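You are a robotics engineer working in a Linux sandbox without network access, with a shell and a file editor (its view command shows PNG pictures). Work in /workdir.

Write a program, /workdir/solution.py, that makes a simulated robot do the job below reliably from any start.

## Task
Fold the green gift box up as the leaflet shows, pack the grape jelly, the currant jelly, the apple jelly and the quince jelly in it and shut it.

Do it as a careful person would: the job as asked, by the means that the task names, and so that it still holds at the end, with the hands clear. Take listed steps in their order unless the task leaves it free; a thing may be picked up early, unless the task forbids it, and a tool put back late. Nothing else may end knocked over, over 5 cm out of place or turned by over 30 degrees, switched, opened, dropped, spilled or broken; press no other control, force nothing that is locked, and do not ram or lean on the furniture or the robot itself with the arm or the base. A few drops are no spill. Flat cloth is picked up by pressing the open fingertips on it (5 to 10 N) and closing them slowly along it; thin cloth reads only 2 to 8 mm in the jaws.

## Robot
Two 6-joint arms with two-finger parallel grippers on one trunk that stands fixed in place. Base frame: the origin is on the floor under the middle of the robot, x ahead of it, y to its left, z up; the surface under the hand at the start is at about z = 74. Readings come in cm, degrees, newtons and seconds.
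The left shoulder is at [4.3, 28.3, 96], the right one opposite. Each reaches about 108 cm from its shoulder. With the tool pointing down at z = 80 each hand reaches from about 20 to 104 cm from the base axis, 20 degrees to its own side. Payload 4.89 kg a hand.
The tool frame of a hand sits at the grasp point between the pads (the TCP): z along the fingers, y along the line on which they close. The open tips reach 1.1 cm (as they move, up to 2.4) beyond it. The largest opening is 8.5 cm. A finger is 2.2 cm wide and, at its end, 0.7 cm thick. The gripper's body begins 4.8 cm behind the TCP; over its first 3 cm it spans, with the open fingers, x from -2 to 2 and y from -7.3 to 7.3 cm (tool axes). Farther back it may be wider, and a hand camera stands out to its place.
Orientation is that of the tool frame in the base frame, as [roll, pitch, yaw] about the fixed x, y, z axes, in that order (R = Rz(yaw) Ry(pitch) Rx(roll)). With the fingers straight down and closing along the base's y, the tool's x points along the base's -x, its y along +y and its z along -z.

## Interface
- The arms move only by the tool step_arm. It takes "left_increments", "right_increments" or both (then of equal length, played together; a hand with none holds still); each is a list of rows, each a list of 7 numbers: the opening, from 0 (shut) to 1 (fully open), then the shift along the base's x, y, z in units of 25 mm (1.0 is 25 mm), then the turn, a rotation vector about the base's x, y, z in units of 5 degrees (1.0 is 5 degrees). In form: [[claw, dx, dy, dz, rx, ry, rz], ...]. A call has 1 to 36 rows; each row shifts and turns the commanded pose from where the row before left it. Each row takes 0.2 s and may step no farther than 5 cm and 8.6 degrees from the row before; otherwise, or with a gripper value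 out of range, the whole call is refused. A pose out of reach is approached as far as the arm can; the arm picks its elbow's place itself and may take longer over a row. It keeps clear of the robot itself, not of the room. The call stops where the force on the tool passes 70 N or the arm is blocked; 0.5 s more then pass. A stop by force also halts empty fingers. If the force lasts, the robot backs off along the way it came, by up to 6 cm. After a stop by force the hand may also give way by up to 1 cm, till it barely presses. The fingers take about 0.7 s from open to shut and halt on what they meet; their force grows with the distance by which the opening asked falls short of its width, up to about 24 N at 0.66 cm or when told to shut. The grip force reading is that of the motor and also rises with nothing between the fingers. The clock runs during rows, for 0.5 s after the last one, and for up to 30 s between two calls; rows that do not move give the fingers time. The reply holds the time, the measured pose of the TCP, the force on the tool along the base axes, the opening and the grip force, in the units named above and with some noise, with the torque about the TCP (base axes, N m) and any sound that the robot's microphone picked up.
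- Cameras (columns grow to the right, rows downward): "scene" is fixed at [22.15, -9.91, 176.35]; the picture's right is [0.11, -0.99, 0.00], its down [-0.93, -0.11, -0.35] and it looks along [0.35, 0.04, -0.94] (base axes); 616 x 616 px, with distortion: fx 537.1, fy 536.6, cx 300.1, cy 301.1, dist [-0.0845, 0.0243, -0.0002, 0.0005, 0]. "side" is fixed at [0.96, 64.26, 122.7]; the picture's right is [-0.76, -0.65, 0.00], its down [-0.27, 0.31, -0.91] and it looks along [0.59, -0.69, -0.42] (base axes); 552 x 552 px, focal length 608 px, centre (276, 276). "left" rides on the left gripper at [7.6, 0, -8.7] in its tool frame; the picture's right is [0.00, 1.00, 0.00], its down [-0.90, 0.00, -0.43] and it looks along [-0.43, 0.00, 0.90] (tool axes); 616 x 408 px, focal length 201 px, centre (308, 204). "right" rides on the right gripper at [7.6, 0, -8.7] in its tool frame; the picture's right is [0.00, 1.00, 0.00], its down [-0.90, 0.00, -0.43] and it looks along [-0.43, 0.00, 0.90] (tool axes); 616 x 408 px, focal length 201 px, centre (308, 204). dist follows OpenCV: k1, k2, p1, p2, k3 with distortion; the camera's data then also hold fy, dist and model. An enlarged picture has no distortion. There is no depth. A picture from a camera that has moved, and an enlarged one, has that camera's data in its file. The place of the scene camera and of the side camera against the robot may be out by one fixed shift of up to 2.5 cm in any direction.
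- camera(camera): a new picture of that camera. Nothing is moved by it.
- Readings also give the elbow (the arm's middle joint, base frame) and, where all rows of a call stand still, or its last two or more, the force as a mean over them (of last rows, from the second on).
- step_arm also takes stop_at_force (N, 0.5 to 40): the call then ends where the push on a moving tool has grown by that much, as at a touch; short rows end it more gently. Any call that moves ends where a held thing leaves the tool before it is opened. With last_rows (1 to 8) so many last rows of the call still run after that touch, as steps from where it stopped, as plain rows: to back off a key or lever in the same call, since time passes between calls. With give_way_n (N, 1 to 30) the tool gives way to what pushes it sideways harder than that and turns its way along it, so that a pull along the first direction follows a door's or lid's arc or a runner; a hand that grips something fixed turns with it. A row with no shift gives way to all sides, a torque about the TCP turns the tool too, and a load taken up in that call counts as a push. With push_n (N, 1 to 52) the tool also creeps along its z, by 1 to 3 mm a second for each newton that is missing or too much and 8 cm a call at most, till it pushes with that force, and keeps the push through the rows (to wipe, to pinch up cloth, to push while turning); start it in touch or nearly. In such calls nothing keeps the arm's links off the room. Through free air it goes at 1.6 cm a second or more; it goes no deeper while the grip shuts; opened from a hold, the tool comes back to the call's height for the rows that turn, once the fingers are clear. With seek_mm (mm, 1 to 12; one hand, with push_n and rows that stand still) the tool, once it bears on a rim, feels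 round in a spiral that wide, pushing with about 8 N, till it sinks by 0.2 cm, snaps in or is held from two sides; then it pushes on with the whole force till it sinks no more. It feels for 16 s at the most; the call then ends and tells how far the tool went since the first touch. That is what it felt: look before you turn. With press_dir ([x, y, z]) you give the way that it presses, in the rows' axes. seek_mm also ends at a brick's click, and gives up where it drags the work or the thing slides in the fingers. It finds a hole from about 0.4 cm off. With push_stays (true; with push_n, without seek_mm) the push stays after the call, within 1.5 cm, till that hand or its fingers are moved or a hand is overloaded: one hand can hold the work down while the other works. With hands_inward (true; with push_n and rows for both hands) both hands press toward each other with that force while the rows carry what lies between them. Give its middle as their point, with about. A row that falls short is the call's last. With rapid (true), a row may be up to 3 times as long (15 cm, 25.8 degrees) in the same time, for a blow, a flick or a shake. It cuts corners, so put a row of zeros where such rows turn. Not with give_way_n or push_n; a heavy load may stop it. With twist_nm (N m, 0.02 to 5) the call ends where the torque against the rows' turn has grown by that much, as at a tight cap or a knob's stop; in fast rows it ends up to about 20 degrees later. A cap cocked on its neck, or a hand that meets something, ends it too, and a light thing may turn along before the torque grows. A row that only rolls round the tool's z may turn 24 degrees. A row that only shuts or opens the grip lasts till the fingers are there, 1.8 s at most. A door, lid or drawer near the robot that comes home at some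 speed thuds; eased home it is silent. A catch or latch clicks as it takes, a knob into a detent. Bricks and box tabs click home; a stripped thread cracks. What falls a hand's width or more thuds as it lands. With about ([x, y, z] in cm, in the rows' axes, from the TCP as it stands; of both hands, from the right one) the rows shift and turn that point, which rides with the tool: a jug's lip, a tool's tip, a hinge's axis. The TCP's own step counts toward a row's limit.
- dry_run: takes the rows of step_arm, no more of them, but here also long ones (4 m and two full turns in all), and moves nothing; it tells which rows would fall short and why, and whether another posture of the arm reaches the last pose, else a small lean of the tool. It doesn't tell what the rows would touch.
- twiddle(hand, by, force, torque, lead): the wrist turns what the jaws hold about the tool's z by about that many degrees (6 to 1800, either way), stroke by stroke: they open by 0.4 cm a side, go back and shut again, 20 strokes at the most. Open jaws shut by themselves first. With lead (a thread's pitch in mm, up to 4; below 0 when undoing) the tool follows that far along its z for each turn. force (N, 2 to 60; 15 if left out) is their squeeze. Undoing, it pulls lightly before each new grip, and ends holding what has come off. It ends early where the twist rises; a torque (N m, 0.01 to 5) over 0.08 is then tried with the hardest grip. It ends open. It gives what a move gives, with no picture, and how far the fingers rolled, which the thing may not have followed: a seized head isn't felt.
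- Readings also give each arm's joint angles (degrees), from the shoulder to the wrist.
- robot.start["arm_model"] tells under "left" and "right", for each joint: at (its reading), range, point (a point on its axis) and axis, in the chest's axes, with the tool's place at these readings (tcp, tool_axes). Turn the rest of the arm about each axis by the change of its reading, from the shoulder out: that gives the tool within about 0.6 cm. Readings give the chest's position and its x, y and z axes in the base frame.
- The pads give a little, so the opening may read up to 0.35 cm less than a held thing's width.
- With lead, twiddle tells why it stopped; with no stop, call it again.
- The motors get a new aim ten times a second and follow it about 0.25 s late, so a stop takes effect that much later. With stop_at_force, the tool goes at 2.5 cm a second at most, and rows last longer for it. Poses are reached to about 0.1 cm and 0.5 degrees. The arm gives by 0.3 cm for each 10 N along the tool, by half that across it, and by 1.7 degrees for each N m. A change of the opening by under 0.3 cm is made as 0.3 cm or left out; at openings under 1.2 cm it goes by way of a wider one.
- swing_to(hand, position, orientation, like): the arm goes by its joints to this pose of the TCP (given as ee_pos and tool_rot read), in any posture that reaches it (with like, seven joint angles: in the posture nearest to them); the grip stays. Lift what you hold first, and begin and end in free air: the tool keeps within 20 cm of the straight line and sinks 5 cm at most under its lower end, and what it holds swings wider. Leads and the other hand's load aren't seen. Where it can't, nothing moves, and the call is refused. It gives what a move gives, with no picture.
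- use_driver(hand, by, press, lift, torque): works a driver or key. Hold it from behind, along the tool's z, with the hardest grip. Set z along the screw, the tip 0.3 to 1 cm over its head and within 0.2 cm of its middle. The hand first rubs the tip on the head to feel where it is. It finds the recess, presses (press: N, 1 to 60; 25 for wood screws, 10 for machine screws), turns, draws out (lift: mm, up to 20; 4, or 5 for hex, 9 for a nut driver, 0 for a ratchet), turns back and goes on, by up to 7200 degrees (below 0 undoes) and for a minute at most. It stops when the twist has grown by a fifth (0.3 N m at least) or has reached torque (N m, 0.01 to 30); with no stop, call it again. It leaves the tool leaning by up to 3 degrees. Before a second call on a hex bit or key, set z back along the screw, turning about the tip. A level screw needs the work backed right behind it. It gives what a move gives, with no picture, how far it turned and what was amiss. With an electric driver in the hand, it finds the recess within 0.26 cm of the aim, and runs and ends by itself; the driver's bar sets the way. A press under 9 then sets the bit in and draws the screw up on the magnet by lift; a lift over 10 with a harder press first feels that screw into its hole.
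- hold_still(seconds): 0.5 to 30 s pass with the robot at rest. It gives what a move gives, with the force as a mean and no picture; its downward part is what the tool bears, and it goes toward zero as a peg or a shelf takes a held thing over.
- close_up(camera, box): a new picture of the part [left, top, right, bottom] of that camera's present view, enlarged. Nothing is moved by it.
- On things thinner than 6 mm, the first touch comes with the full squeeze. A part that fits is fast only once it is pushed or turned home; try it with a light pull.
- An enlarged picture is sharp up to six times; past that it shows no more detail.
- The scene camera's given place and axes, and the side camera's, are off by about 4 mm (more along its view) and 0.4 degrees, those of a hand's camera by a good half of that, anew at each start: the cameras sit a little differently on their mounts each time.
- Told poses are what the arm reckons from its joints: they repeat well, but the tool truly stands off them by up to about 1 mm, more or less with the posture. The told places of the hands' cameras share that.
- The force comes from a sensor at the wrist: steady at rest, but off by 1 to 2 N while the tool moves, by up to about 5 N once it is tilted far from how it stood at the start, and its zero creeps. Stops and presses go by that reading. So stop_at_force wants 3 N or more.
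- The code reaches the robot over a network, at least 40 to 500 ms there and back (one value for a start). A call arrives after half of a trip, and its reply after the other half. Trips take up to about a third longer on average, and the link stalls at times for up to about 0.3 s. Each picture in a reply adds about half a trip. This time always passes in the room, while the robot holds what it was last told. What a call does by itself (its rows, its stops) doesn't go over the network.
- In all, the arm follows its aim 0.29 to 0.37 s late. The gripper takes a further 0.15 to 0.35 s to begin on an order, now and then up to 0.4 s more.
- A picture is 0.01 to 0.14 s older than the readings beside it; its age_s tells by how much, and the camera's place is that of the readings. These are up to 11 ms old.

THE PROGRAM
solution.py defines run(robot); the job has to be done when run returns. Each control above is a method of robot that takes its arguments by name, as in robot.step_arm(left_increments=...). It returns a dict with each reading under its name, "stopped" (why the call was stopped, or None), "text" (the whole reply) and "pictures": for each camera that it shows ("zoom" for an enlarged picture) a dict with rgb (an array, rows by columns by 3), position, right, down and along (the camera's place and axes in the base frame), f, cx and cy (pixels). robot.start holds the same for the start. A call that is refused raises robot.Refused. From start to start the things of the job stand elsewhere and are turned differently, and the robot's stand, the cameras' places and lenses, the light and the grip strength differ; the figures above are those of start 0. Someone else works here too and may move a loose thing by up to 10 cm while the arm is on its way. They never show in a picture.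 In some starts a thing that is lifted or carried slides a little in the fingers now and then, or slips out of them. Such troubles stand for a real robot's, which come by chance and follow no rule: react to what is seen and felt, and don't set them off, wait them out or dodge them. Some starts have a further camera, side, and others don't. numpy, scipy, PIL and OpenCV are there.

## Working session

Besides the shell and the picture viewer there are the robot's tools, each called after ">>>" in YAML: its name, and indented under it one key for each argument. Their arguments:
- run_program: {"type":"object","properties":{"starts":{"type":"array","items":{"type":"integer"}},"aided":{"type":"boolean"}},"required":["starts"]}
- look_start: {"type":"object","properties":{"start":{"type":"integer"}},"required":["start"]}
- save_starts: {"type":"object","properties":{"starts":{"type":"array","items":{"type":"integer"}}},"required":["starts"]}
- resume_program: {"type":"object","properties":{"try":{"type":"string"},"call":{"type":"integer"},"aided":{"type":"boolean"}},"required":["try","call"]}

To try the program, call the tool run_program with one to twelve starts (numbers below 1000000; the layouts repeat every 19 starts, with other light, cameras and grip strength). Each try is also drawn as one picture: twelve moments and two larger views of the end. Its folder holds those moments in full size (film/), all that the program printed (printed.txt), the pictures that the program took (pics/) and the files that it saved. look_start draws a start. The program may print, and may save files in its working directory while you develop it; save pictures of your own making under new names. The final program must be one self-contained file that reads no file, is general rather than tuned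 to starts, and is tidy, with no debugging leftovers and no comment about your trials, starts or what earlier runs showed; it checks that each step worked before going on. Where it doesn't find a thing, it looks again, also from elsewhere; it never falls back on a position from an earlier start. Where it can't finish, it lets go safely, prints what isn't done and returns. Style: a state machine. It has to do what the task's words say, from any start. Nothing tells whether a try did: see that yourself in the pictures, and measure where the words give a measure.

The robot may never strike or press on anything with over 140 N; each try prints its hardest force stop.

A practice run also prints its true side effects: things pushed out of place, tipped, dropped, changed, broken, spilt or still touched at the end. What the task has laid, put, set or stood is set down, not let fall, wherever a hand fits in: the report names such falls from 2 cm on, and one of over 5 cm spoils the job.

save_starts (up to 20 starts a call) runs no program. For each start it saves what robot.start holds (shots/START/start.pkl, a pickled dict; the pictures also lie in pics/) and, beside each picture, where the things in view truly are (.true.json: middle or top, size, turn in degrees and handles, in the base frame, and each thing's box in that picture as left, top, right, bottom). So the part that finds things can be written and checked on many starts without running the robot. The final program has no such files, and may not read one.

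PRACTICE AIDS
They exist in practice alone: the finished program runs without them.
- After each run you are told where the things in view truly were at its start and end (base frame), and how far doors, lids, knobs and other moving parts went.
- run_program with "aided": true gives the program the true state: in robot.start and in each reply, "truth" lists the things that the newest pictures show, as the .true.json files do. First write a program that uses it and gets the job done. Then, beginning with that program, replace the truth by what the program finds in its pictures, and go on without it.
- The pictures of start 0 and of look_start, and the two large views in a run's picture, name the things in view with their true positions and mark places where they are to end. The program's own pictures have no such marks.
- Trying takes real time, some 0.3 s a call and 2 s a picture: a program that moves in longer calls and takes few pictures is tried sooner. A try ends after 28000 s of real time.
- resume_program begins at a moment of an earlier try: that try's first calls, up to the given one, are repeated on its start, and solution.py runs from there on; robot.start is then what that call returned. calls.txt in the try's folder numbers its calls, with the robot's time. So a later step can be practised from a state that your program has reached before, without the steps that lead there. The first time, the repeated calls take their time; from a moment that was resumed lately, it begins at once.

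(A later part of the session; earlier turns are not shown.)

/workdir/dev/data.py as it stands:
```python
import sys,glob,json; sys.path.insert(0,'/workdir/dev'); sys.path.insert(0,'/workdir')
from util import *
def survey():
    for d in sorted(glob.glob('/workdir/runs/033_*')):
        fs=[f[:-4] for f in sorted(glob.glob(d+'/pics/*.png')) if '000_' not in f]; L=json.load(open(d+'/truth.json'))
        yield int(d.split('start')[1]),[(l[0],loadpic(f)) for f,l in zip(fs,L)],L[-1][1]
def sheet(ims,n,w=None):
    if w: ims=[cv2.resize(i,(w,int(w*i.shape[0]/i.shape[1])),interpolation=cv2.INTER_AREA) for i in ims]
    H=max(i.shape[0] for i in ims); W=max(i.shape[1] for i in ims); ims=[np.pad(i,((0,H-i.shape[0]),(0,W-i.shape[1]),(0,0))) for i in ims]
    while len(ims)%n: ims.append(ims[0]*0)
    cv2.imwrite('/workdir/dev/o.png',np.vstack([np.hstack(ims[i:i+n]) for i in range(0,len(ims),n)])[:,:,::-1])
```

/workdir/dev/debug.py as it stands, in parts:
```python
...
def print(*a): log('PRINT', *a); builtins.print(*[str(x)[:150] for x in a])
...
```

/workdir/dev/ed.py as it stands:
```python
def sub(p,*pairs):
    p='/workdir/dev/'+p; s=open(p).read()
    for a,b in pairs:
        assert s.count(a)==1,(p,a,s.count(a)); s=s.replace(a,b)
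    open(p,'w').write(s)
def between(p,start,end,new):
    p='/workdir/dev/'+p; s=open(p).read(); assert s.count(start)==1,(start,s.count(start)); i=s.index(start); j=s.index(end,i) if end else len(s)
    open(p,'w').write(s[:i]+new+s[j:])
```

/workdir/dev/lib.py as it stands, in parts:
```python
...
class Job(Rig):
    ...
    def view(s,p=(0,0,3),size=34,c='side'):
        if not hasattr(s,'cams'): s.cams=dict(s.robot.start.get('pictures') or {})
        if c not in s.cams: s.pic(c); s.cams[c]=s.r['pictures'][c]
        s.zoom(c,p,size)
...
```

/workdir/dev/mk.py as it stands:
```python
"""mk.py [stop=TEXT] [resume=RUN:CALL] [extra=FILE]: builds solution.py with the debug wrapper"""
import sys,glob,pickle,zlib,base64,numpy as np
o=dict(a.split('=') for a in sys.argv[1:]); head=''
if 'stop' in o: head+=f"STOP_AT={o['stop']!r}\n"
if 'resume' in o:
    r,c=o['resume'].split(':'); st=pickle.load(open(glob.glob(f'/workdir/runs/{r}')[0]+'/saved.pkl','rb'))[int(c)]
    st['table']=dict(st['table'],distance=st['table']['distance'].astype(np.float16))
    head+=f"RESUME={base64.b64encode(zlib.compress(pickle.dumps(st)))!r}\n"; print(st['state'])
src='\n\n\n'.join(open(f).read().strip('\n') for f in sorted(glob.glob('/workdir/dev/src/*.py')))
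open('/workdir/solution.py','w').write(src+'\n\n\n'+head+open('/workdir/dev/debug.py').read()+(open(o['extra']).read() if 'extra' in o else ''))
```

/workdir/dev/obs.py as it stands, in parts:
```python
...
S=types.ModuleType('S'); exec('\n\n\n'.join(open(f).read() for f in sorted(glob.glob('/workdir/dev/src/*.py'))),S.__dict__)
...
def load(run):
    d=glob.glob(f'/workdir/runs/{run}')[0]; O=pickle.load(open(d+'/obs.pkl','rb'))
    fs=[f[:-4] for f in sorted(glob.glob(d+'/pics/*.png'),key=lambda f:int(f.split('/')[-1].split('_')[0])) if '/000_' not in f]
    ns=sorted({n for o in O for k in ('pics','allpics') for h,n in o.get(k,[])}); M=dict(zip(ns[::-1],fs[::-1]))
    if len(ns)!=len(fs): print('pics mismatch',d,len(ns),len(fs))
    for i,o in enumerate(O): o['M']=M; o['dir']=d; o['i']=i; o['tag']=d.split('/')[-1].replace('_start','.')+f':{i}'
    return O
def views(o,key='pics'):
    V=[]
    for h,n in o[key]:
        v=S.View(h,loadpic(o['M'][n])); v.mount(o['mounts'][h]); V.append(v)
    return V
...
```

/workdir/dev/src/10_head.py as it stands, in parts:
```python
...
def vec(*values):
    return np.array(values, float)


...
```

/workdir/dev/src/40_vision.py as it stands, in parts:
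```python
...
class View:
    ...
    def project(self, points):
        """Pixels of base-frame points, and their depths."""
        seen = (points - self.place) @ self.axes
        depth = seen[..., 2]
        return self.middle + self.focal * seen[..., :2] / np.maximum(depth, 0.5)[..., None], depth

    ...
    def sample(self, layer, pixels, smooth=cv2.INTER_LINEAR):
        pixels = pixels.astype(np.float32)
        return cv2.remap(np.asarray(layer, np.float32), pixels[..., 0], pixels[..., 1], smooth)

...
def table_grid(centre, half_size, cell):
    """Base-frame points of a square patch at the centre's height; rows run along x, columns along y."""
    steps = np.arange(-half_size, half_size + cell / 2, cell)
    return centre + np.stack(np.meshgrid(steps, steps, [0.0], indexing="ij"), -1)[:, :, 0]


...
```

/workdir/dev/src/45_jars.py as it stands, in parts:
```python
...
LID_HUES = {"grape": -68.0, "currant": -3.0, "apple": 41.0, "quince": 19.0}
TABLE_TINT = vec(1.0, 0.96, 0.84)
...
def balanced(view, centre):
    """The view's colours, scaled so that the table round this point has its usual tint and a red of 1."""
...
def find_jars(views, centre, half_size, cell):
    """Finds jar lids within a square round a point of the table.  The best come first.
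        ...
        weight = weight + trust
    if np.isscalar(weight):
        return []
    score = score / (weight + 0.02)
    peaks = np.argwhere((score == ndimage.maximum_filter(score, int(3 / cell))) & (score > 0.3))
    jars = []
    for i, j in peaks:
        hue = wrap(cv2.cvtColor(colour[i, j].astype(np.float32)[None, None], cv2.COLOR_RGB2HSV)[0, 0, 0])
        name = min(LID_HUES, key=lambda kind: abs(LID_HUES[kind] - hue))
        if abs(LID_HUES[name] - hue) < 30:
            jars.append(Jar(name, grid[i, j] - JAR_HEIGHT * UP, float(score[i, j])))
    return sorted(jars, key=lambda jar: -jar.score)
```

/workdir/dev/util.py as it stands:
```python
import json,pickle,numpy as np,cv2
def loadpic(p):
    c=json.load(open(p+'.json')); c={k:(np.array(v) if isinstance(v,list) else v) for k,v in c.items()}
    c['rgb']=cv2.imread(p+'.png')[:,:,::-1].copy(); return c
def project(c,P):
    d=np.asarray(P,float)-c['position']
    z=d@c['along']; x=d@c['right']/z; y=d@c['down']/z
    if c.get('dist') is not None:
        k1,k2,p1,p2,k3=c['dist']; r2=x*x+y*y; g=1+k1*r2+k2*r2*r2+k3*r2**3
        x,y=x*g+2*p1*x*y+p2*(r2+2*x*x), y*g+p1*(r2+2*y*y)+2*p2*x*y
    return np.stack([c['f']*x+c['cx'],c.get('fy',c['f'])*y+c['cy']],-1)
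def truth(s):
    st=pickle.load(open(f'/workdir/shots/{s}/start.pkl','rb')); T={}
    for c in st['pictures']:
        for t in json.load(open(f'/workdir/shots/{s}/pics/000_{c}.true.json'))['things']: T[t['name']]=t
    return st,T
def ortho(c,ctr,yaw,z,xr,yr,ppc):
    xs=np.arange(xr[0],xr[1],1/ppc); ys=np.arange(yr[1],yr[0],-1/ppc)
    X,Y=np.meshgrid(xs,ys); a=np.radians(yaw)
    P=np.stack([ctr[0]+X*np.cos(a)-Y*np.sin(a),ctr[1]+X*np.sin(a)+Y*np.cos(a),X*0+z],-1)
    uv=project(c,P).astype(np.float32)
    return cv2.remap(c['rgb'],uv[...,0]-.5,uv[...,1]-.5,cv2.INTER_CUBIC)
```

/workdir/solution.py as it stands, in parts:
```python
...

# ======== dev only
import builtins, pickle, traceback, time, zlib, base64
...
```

View /workdir/dev/o.png

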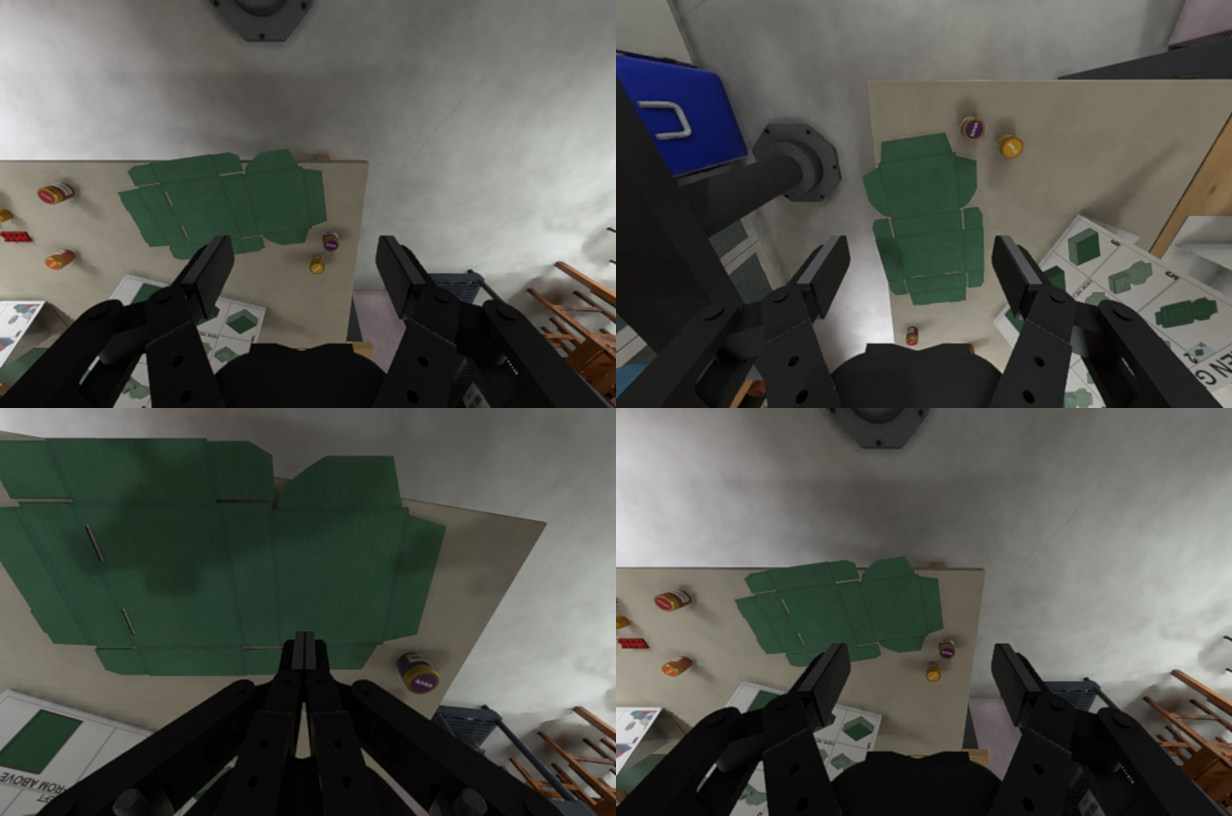

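```bash
cd /workdir && cat > dev/t9.py <<'E'
from obs import *
O=load('037_start69'); o=[o for o in O if o.get('survey')][0]
V=views(o,'allpics')
c=S.vec(68,-5,74.03)
for v in V:
    px,_=v.project(S.table_grid(c,16.0,1.0)); plain=v.sample(v.bright,px)>0.9
    m=np.median(v.sample(v.rgb,px)[plain],0)
    px2,_=v.project(S.table_grid(S.vec(80,-35,74),4.0,1.0)); p2=v.sample(v.bright,px2)>0.9
    px3,_=v.project(S.table_grid(S.vec(92,15,74),3.0,1.0)); p3=v.sample(v.bright,px3)>0.9
    f=lambda px,p: np.median(v.sample(v.rgb,px)[p],0) if p.sum()>5 else np.ones(3)
    print(v.hand,plain.sum(),m/m[0],f(px2,p2)/f(px2,p2)[0],f(px3,p3)/f(px3,p3)[0])
for j in S.find_jars(V,c,55.0,0.25): print(j)
E
python dev/t9.py; ls shots | head -50; ls dev
```

```text
pics mismatch /workdir/runs/037_start69 66 74
left 297 [1.   0.99 0.97] [1.   0.97 0.87] [1.   0.95 0.81]
right 283 [1.   0.96 0.89] [1.   0.94 0.82] [1.   0.93 0.79]
left 202 [1.   0.99 1.  ] [1. 1. 1.] [1. 1. 1.]
right 247 [1.   0.97 0.9 ] [1.   0.94 0.81] [1.   0.93 0.79]
left 39 [1.   0.98 0.95] [1. 1. 1.] [1.   0.95 0.82]
right 75 [1.   0.96 0.88] [1.   0.94 0.82] [1.   0.93 0.8 ]
Jar(name='currant', place=array([ 80.5 , -57.  ,  74.03]), score=0.9106589649328306)
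Jar(name='quince', place=array([ 87.75, -46.75,  74.03]), score=0.9003625468135076)
Jar(name='currant', place=array([ 68.  , -37.5 ,  74.03]), score=0.8226643826055157)
Jar(name='apple', place=array([89.  , 22.5 , 74.03]), score=0.7623030215110524)
Jar(name='apple', place=array([ 74.  , -55.5 ,  74.03]), score=0.6656592424947742)
Jar(name='grape', place=array([81.25, 25.75, 74.03]), score=0.5907788196829484)
0
1
10
11
12
13
14
15
16
17
18
2
3
4
5
6
7
8
9
a.py
build.py
data.py
debug.py
e1.py
e10.py
e11.py
e12.py
e13.py
e14.py
e15.py
e16.py
e17.py
e18.py
e19.py
e2.py
e20.py
e21.py
e22.py
e3.py
e4.py
e5.py
e6.py
e7.py
e8.py
e9.py
ed.py
grid_show.py
kin.py
last.sh
lib.py
lib_aided.py
logs.sh
mk.py
mock.py
mock2.py
mosaic.py
o.png
obs.py
redo.py
sheet.py
src
sum.py
t1.py
t2.py
t3.py
t4.py
t5.py
t6.py
t7.py
t8.py
t9.py
tab.py
util.py
x1.py
x_pack.py
```

```bash
cd /workdir && sed -i 's/M=dict(zip(ns\[::-1\],fs\[::-1\]))/M=dict(zip(ns,fs)) if len(fs)>len(ns) and "RESUME=" not in open(d+"\/solution.py").read().replace(" ","").replace("RESUME=globals","") else dict(zip(ns[::-1],fs[::-1]))/' dev/obs.py && grep -n "RESUME" dev/mk.py runs/037_start69/solution.py | cut -c1-160 | head -5; cat > dev/t9.py <<'E'
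from obs import *
import sys
def stats(v,c,half):
    px,_=v.project(S.table_grid(c,half,1.0)); plain=v.sample(v.bright,px)>0.9
    rgb=v.sample(v.rgb,px)[plain]; r=rgb[:,2]/rgb[:,0]
    h,_=np.histogram(r,np.arange(0.5,1.15,0.025)); h=h/max(1,h.sum())
    return ''.join(' .123456789'[0 if x<0.005 else min(10,1+int(x*20))] for x in h)+f'|{plain.sum():4d}'
print('   '+''.join(f'{x:<4.1f}' for x in np.arange(0.5,1.15,0.1)))
for d in sorted(glob.glob('/workdir/runs/037*')):
    O=load(d.split('/')[-1]); o=[o for o in O if o.get('survey')][0]
    V=views(o,'allpics')
    print(d[-2:],' '.join(stats(v,S.vec(72,-5,74.03),27.0) for v in V[:4]))
E
python dev/t9.py
```

```text
dev/mk.py:8:    head+=f"RESUME={base64.b64encode(zlib.compress(pickle.dumps(st)))!r}\n"; print(st['state'])
runs/037_start69/solution.py:1661:STOP_AT = globals().get('STOP_AT'); RESUME = globals().get('RESUME')
runs/037_start69/solution.py:1701:        if RESUME:
runs/037_start69/solution.py:1702:            st = pickle.loads(zlib.decompress(base64.b64decode(RESUME)))
   0.5 0.6 0.7 0.8 0.9 1.0 1.1 
58           .4751          |1792           .37322         |1705           .38.13...      |1646           .191.31.       |1511
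60             .39.1.       |1622               .781...    |1664            .239..1  ..   |1527              .276......  |1547
62           .29.22.        |1562             .274.12.     |1564          1..81131..      |1521            ..273..22.    |1529
64               .56.15.  . |1835             .37..42   .. |1844               .471.22 ...|1691             .292.13..    |1580
66          .1423.....11.   |1693          .5422....1.     |1624          .14322....11..  |1588          .47211. .1..    |1381
68           .3932.         |1642        ..67221           |1625           .19.12. ..     |1525        .166.111          |1480
pics mismatch /workdir/runs/037_start69 66 74
69           ..222.2113.    |1662          .223.332.       |1592            .124.2.13..   |1567           .451124.       |1489
70            ..4832        |1660          ..38132.        |1680            ..56.23. ..   |1563           .57..22.       |1494
71          .1931...        |1581          ..94......      |1648         ...951.....      |1467          .195..1..       |1556
72       1464....1..        |1634           .563.......   .|1632      .12651....1         |1623            .88..  ..1.   |1613
73           .156.31        |1694         .84.211.         |1747            .571.2. ..    |1504        .194...1.         |1511
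75            .1.47121.     |1599              .1192.211   |1568            ..119112.  ...|1565              ...7511.1.  |1495
```

```bash
cd /workdir && cat > dev/t10.py <<'E'
"""true and false jar scores in surveys, hovers and counts of a run"""
from obs import *
from multiprocessing import Pool
def one(d):
    O=load(d.split('/')[-1]); out=[]
    o=[o for o in O if o.get('survey')][0]
    T={k[:-6]:S.vec(*t['centre'][:2]) for k,t in o['T'].items() if k.endswith('jelly')}
    J=S.find_jars(views(o,'allpics'),S.vec(72,-5,74.03),55.0,0.25)
    ok=lambda j,T: j.name in T and np.linalg.norm(j.place[:2]-T[j.name])<1.5
    txt=d[-2:]+' survey '+' '.join(f'{j.name[0]}{j.score:.2f}' for j in J if ok(j,T))+' | FALSE '+' '.join(f'{j.name[0]}{j.score:.2f}@{j.place[0]:.0f},{j.place[1]:.0f}' for j in J if not ok(j,T))
    txt+='\n   hover '
    for o in O:
        if 'jar' in o:
            T={k[:-6]:S.vec(*t['centre'][:2]) for k,t in o['T'].items() if k.endswith('jelly')}
            J=S.find_jars(views(o)[-1:],o['place'],13.0,0.1)
            txt+=' '.join((f'{j.name[0]}{j.score:.2f}' if ok(j,T) else f'!{j.name[0]}{j.score:.2f}') for j in J if j.name==o['jar'] or not ok(j,T))+'; '
    return txt
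if __name__=='__main__':
    with Pool(6) as p: print('\n'.join(p.map(one,sorted(glob.glob('/workdir/runs/'+sys.argv[1])))))
E
nproc; python dev/t10.py '037*'
python - <<'E'
import sys; sys.path.insert(0,'dev')
from ed import *
between('src/45_jars.py','def balanced(','def find_jars(','''def balanced(view, centre):
    """The view's colours, scaled so that the table round this point has its usual tint and a red of 1."""
    pixels, _ = view.project(table_grid(centre, 22.0, 1.0))
    colours = view.sample(view.rgb, pixels)[view.sample(view.bright, pixels) > 0.9]
    colours = colours[colours[:, 2] > 0.62 * colours[:, 0]]
    if len(colours) < 30:
        return None
    blueness = colours[:, 2] / colours[:, 0]  # the floor and the leaflet are bluer than the table
    table = np.median(colours[blueness < np.percentile(blueness, 15) + 0.05], 0)
    return view.rgb * (TABLE_TINT / table).astype(np.float32)


''')
E
python dev/t10.py '037*'
```

```text
2
pics mismatch /workdir/runs/037_start69 66 74
58 survey q0.84 c0.84 a0.84 g0.52 | FALSE a0.54@69,-54 c0.39@75,-56
   hover g0.71; g0.67; c0.87 !a0.34; c0.80; a0.83; a0.53; q0.85; q0.84; 
60 survey c0.86 q0.86 a0.85 g0.65 | FALSE a0.55@58,-49 a0.35@115,-28 a0.33@120,34 a0.32@115,-17 a0.32@115,-23
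   hover g0.77; g0.75; c0.87; c0.86; a0.88; a0.86; q0.85; q0.85; 
62 survey c0.86 q0.82 a0.82 g0.61 | FALSE a0.53@58,-50 c0.43@66,-52 a0.37@115,-26 a0.36@115,-28 a0.35@115,-22 a0.33@115,-16 a0.30@122,31
   hover g0.78; g0.79; c0.87; c0.88; a0.88; a0.86; q0.85; q0.85; 
64 survey q0.88 a0.85 c0.79 g0.55 | FALSE a0.53@68,-54 a0.52@124,-28 a0.41@124,-32 c0.34@75,-56
   hover g0.74; g0.71; c0.82; c0.85; a0.87; a0.87; q0.86 !a0.51; q0.85; 
66 survey c0.86 q0.84 a0.83 g0.67 | FALSE a0.51@65,-60 a0.42@120,-42 a0.31@119,37
   hover g0.76; g0.77; c0.87; c0.89; a0.86; a0.87; q0.89; q0.86; 
68 survey a0.83 c0.81 q0.77 g0.50 | FALSE a0.54@63,-50 c0.42@70,-51 a0.34@120,-24 a0.34@120,-20 a0.33@120,-27 a0.33@120,-22
   hover g0.76; g0.67; c0.87; c0.83; a0.87; a0.70; a0.77; a0.77; q0.88; q0.81; 
69 survey q0.90 c0.86 a0.80 g0.60 | FALSE a0.89@73,-54 c0.78@79,-56 c0.43@78,-53
   hover 
70 survey a0.82 q0.80 c0.71 g0.68 | FALSE a0.37@124,-20 c0.32@77,-43
   hover g0.56; g0.73; c0.84; c0.85; a0.87; a0.87; q0.88; q0.85; 
71 survey a0.87 q0.81 c0.77 g0.62 | FALSE c0.44@65,-51 a0.35@115,-19 a0.33@60,-40 a0.31@58,-40
   hover g0.79 !a0.41; g0.72; c0.86; c0.85; a0.87; a0.87; q0.85; q0.56; 
72 survey c0.89 q0.88 a0.83 g0.57 | FALSE a0.58@59,-54 c0.55@65,-56 a0.42@115,-27 a0.34@115,-30 a0.33@115,-32 a0.32@122,-38
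   hover g0.76 !a0.36; g0.71; c0.82; c0.84; c0.65; a0.85; a0.85; q0.85; q0.62; 
73 survey c0.84 a0.84 q0.80 g0.65 | FALSE a0.54@63,-50 a0.46@120,-22 a0.43@120,-29 c0.36@70,-52 a0.33@120,34
   hover g0.75; g0.78; c0.83; c0.87; a0.86; a0.86; q0.86; q0.55; 
75 survey a0.83 c0.78 g0.57 q0.56 | FALSE a0.47@120,-30 a0.44@120,-38 a0.38@64,-60 a0.38@120,-34
   hover g0.78; g0.74; c0.87; c0.68; a0.86; a0.86; q0.81; q0.82; 
pics mismatch /workdir/runs/037_start69 66 74
58 survey q0.84 c0.84 a0.84 g0.51 | FALSE a0.55@69,-54 c0.42@75,-56
   hover g0.71; g0.66; c0.87 !a0.31; c0.80; a0.82; a0.57; q0.85; q0.84; 
60 survey c0.86 q0.86 a0.85 g0.65 | FALSE a0.55@58,-49 a0.35@115,-28 a0.33@120,34 a0.32@115,-17 a0.32@115,-23
   hover g0.77; g0.76; c0.87; c0.86; a0.87; a0.86; q0.84; q0.86; 
62 survey c0.86 q0.82 a0.82 g0.61 | FALSE a0.53@58,-50 c0.47@66,-52 a0.35@115,-26 a0.35@115,-22 a0.34@115,-28 a0.33@115,-16
   hover g0.78; g0.81; c0.87; c0.88; a0.87; a0.86; q0.85; q0.85; 
64 survey q0.88 a0.85 c0.79 g0.54 | FALSE a0.54@68,-54 a0.51@124,-28 a0.41@124,-32 c0.38@75,-56
   hover g0.75; g0.69; c0.82; c0.86; a0.86; a0.87; q0.86 !a0.51; q0.87; 
66 survey c0.84 a0.83 q0.82 g0.66 | FALSE a0.53@64,-60 a0.42@120,-42 a0.30@119,37
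   hover g0.76; g0.77; c0.87; c0.89; a0.85; a0.87; q0.89; q0.87; 
68 survey a0.82 c0.81 q0.77 g0.50 | FALSE a0.54@63,-50 c0.42@70,-51 a0.34@120,-24 a0.33@120,-20
   hover g0.76; g0.67; c0.87 !c0.56; c0.83; a0.87; a0.70; a0.77; a0.71; q0.88; q0.81; 
69 survey q0.90 c0.83 a0.81 g0.58 | FALSE a0.75@73,-54 c0.54@79,-56
   hover 
70 survey a0.82 q0.79 c0.72 g0.67 | FALSE a0.36@124,-20
   hover g0.57; g0.74; c0.83; c0.85; a0.87; a0.87; q0.88; q0.86; 
71 survey a0.87 q0.80 c0.77 g0.62 | FALSE c0.35@65,-51 a0.35@115,-19 a0.30@58,-40 a0.30@60,-40
   hover g0.79 !a0.41; g0.73; c0.86; c0.86; a0.87; a0.87; q0.85; q0.56; 
72 survey c0.89 q0.88 a0.83 g0.56 | FALSE a0.58@59,-54 c0.55@65,-56 a0.42@115,-27 a0.34@115,-30 a0.34@115,-32 a0.33@122,-38
   hover g0.76 !a0.35; g0.71; c0.81; c0.84; c0.65; a0.85; a0.85; q0.85; q0.62; 
73 survey c0.84 a0.84 q0.80 g0.65 | FALSE a0.54@63,-50 a0.45@120,-22 a0.43@120,-29 a0.33@120,34 c0.31@70,-52
   hover g0.75; g0.78; c0.83; c0.87; a0.85; a0.86; q0.86; q0.55; 
75 survey a0.83 c0.78 g0.56 q0.55 | FALSE a0.47@120,-30 a0.43@120,-38 a0.37@120,-34 a0.33@64,-60
   hover g0.78; g0.74; c0.86; c0.68; a0.86; a0.88; q0.81; q0.82; 
```

```bash
cd /workdir && cat > dev/t9.py <<'E'
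from obs import *
O=load('037_start69'); o=[o for o in O if o.get('survey')][0]
for k,t in o['T'].items():
    if 'gift' not in k: print(k,{a:b for a,b in t.items() if a in('centre','size','top')})
V=views(o,'allpics'); o2=O[3]; V2=views(o2,'allpics')
print(len(V),len(V2))
ims=[]
for v in V2[:14]:
    if v.hand!='right': continue
    g=S.table_grid(S.vec(78,-48,78),14,0.07); px,d=v.project(g); ims.append(v.sample(v.rgb,px)[::-1,::-1].astype(np.uint8).copy())
sheet(ims[:6],3)
E
python dev/t9.py
```

```text
pics mismatch /workdir/runs/037_start69 66 74
grape jelly {'centre': [81.2, 25.9, 76.0], 'size': [4.1, 4.1, 4.0]}
currant jelly {'centre': [68.2, -37.3, 76.0], 'size': [4.1, 4.1, 4.0]}
apple jelly {'centre': [88.8, 22.6, 76.0], 'size': [4.1, 4.1, 4.0]}
quince jelly {'centre': [87.4, -46.5, 76.0], 'size': [4.1, 4.1, 4.0]}
6 16
```

View /workdir/dev/o.png

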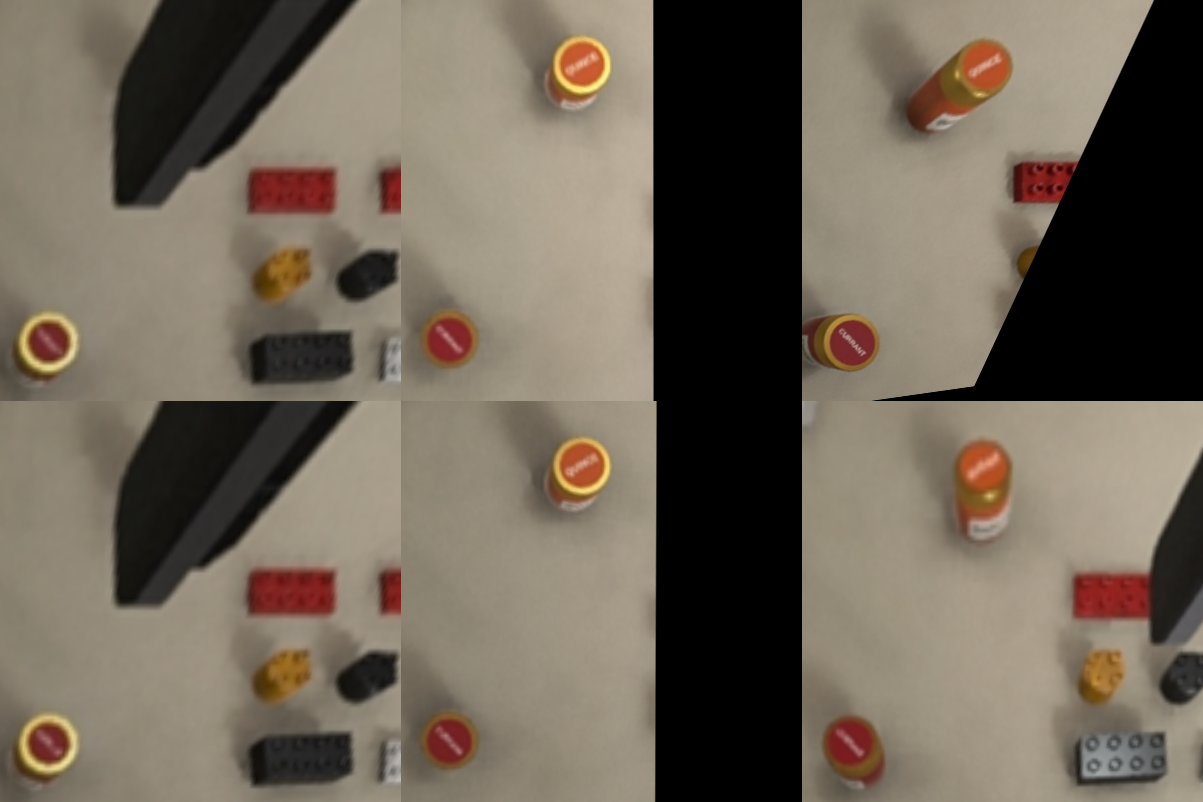

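```bash
cd /workdir && cat > dev/t9.py <<'E'
from obs import *
O=load('037_start69'); o=[o for o in O if o.get('survey')][0]
V=views(o,'allpics'); V2=views(O[3],'allpics')[6:14]
src=open('/workdir/runs/037_start69/solution.py').read().split('# ======== dev only')[0].replace('name = min(LID_HUES','print("   peak",grid[i,j][:2],round(float(hue)),round(float(score[i,j]),2)) if grid[i,j][1]>0 else 0; name = min(LID_HUES')
old={}; exec(src,old)
new=dict(S.__dict__); exec(open('/workdir/dev/src/45_jars.py').read().replace('name = min(LID_HUES','print("   peak",grid[i,j][:2],round(float(hue)),round(float(score[i,j]),2)) if grid[i,j][1]>0 else 0; name = min(LID_HUES'),new)
for tag,m in(('old',old),('new',new)):
  for W in (V,V2[:4],V2):
    print(tag,[(j.name,round(j.score,2),j.place[:2].round().tolist()) for j in m['find_jars'](W,S.vec(68,-5,74.03),55.0,0.25)])
E
python dev/t9.py; grep -n "apple" runs/037_start68/log.txt | cut -c1-200; sed -n 55,80p runs/037_start68/calls.txt | cut -c1-150
```

```text
pics mismatch /workdir/runs/037_start69 66 74
   peak [81.25 26.  ] -37 0.57
   peak [89.  22.5] 38 0.74
   peak [123.    40.25] 36 0.31
old [('apple', 0.91, [73.0, -54.0]), ('quince', 0.9, [88.0, -47.0]), ('currant', 0.86, [68.0, -38.0]), ('currant', 0.84, [79.0, -56.0]), ('apple', 0.74, [89.0, 22.0]), ('currant', 0.5, [79.0, -52.0]), ('apple', 0.31, [123.0, 40.0])]
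   peak [81.25 26.  ] -38 0.56
   peak [89.  22.5] 38 0.74
   peak [123.    40.25] 36 0.36
old [('apple', 0.91, [73.0, -54.0]), ('quince', 0.9, [88.0, -47.0]), ('currant', 0.86, [68.0, -37.0]), ('currant', 0.84, [79.0, -56.0]), ('apple', 0.74, [89.0, 22.0]), ('currant', 0.48, [78.0, -52.0]), ('apple', 0.36, [123.0, 40.0])]
   peak [81.25 25.75] -37 0.56
   peak [89.  22.5] 38 0.75
   peak [123.    40.25] 36 0.36
old [('quince', 0.9, [88.0, -47.0]), ('currant', 0.83, [68.0, -38.0]), ('currant', 0.8, [80.0, -57.0]), ('apple', 0.75, [89.0, 22.0]), ('apple', 0.67, [74.0, -55.0]), ('apple', 0.36, [123.0, 40.0])]
   peak [81.25 26.  ] -50 0.59
   peak [89.  22.5] 38 0.81
new [('quince', 0.9, [88.0, -47.0]), ('currant', 0.84, [68.0, -38.0]), ('apple', 0.81, [89.0, 22.0]), ('apple', 0.78, [73.0, -54.0]), ('grape', 0.59, [81.0, 26.0]), ('currant', 0.54, [79.0, -56.0])]
   peak [81. 26.] -49 0.58
   peak [89.  22.5] 38 0.79
new [('quince', 0.89, [88.0, -47.0]), ('currant', 0.86, [68.0, -37.0]), ('apple', 0.79, [89.0, 22.0]), ('apple', 0.78, [73.0, -54.0]), ('grape', 0.58, [81.0, 26.0]), ('currant', 0.58, [79.0, -56.0])]
   peak [81. 26.] -49 0.6
   peak [88.75 22.5 ] 38 0.82
new [('quince', 0.91, [88.0, -47.0]), ('apple', 0.82, [89.0, 22.0]), ('currant', 0.78, [68.0, -37.0]), ('currant', 0.7, [80.0, -57.0]), ('grape', 0.6, [81.0, 26.0]), ('apple', 0.57, [74.0, -54.0])]
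13:== pack the apple jelly call 44 t=84.0 real 114
14:  sight9 c46 left apple [87.   29.75 74.01] ([87.1, 29.7, 76.0], 0)
16:PRINT pack the apple jelly: the move was stopped: stopped in row 3 (left hand): the held thing left the tool; the commanded pose is now the measured one
19:== pack the apple jelly call 56 t=106.2 real 141
20:  sight12 c58 left apple [86.57 25.14 74.01] ([87.2, 25.2, 76.1], 90)
21:  sight13 c60 left apple [86.47 25.24 74.01] ([87.2, 25.2, 76.1], 90)
23:   moved in hand apple [-0.32  0.66 -1.19] 90 4.03
24:  sight15 c74 left apple [65.55  3.95 74.01] ([65.4, 4.5, 76.3], 90)
55 106.4 s camera
56 106.8 s camera
57 110.4 s step_arm
58 110.6 s camera
59 113.8 s step_arm
60 114.1 s camera
61 117.7 s step_arm
62 120.6 s step_arm
63 122.1 s step_arm
64 125.4 s step_arm
65 128.9 s step_arm
66 129.1 s camera
67 129.5 s camera
68 130.8 s step_arm
69 134.0 s step_arm
70 135.7 s step_arm
71 138.2 s step_arm
72 140.1 s step_arm
73 142.4 s step_arm
74 142.8 s camera
75 148.2 s step_arm
76 148.6 s camera
77 152.3 s step_arm
78 155.2 s step_arm
79 156.7 s step_arm
80 158.7 s step_arm
```

```bash
cd /workdir && sed -n 12,32p runs/037_start68/log.txt | cut -c1-200; sed -n 44,56p runs/037_start68/calls.txt; cat > dev/t9.py <<'E'
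from obs import *
O=load('037_start68')
ims=[]
for i in (9,12,13,15):
    o=O[i]; v=views(o)[-1]; t=o['T']['apple jelly']; print(t)
    g=S.table_grid(S.vec(*t['centre'][:2],76),7,0.035); px,d=v.project(g); ims.append(v.sample(v.rgb,px)[::-1,::-1].astype(np.uint8).copy())
for i in (10,):
    o=O[i]; v=views(o)[0]; t=o['T']['apple jelly']
    g=S.table_grid(S.vec(*t['centre'][:2],76),7,0.035); px,d=v.project(g); ims.append(v.sample(v.rgb,px)[::-1,::-1].astype(np.uint8).copy())
o=O[-1]; v=views(o)[-1]; g=S.table_grid(S.vec(o['after']['x'],o['after']['y'],76) if 'after' in o else o['place'],10,0.05); px,d=v.project(g); ims.append(v.sample(v.rgb,px)[::-1,::-1].astype(np.uint8).copy())
sheet(ims[:6],3)
E
python dev/t9.py
```

```text
  sight8 c44 right currant [74.19  1.26 74.01] ([74.2, 1.5, 76.3], 0)
== pack the apple jelly call 44 t=84.0 real 114
  sight9 c46 left apple [87.   29.75 74.01] ([87.1, 29.7, 76.0], 0)
   ! 49 stopped in row 3 (left hand): the held thing left the tool; the commanded pose is now the measured one
PRINT pack the apple jelly: the move was stopped: stopped in row 3 (left hand): the held thing left the tool; the commanded pose is now the measured one
  obs10 c53 (69.6,3.5,-65) q0.97 e(0.02,0.10,0.6)
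  obs11 c56 (69.6,3.4,-65) q0.97 e(-0.02,0.05,0.6)
== pack the apple jelly call 56 t=106.2 real 141
  sight12 c58 left apple [86.57 25.14 74.01] ([87.2, 25.2, 76.1], 90)
  sight13 c60 left apple [86.47 25.24 74.01] ([87.2, 25.2, 76.1], 90)
  obs14 c67 (69.5,3.5,-65) q0.97 e(-0.07,0.10,0.6)
   moved in hand apple [-0.32  0.66 -1.19] 90 4.03
  sight15 c74 left apple [65.55  3.95 74.01] ([65.4, 4.5, 76.3], 90)
== pack the quince jelly call 74 t=142.4 real 190
  sight16 c76 right quince [ 87.25 -38.95  74.01] ([87.2, -39.0, 76.0], 0)
  obs17 c84 (69.6,3.5,-65) q0.98 e(-0.04,0.14,0.6)
  sight18 c91 right quince [68.05 -0.98 74.01] ([68.1, -1.2, 76.3], 0)
== check the contents call 91 t=179.8 real 237
  obs19 c94 (69.6,3.6,-65) q0.96 e(-0.02,0.15,0.5)
  packed {'a': [3.7, -2.8], 'g': [-3.4, -1.7], 'q': [3.2, 3.7], 'c': [-3.4, 3.7]}
PRINT The box is folded, packed and shut.
44 84.3 s camera
45 88.8 s step_arm
46 89.0 s camera
47 92.6 s step_arm
48 95.4 s step_arm
49 97.1 s step_arm
50 98.6 s step_arm
51 102.3 s step_arm
52 102.5 s camera
53 102.8 s camera
54 106.2 s step_arm
55 106.4 s camera
56 106.8 s camera
{'name': 'apple jelly', 'centre': [87.1, 29.7, 76.0], 'size': [4.1, 4.1, 4.0], 'yaw': 98.0, 'tilt': 0, 'foot_top_z': [74.0, 78.0]}
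{'name': 'apple jelly', 'centre': [87.2, 25.2, 76.1], 'size': [4.1, 4.1, 4.0], 'yaw': -178.0, 'tilt': 90, 'foot_top_z': [73.6, 78.5]}
{'name': 'apple jelly', 'centre': [87.2, 25.2, 76.1], 'size': [4.1, 4.1, 4.0], 'yaw': -178.0, 'tilt': 90, 'foot_top_z': [73.6, 78.5]}
{'name': 'apple jelly', 'centre': [65.4, 4.5, 76.3], 'size': [4.1, 4.1, 4.0], 'yaw': -65.0, 'tilt': 90, 'foot_top_z': [73.9, 78.7]}
```

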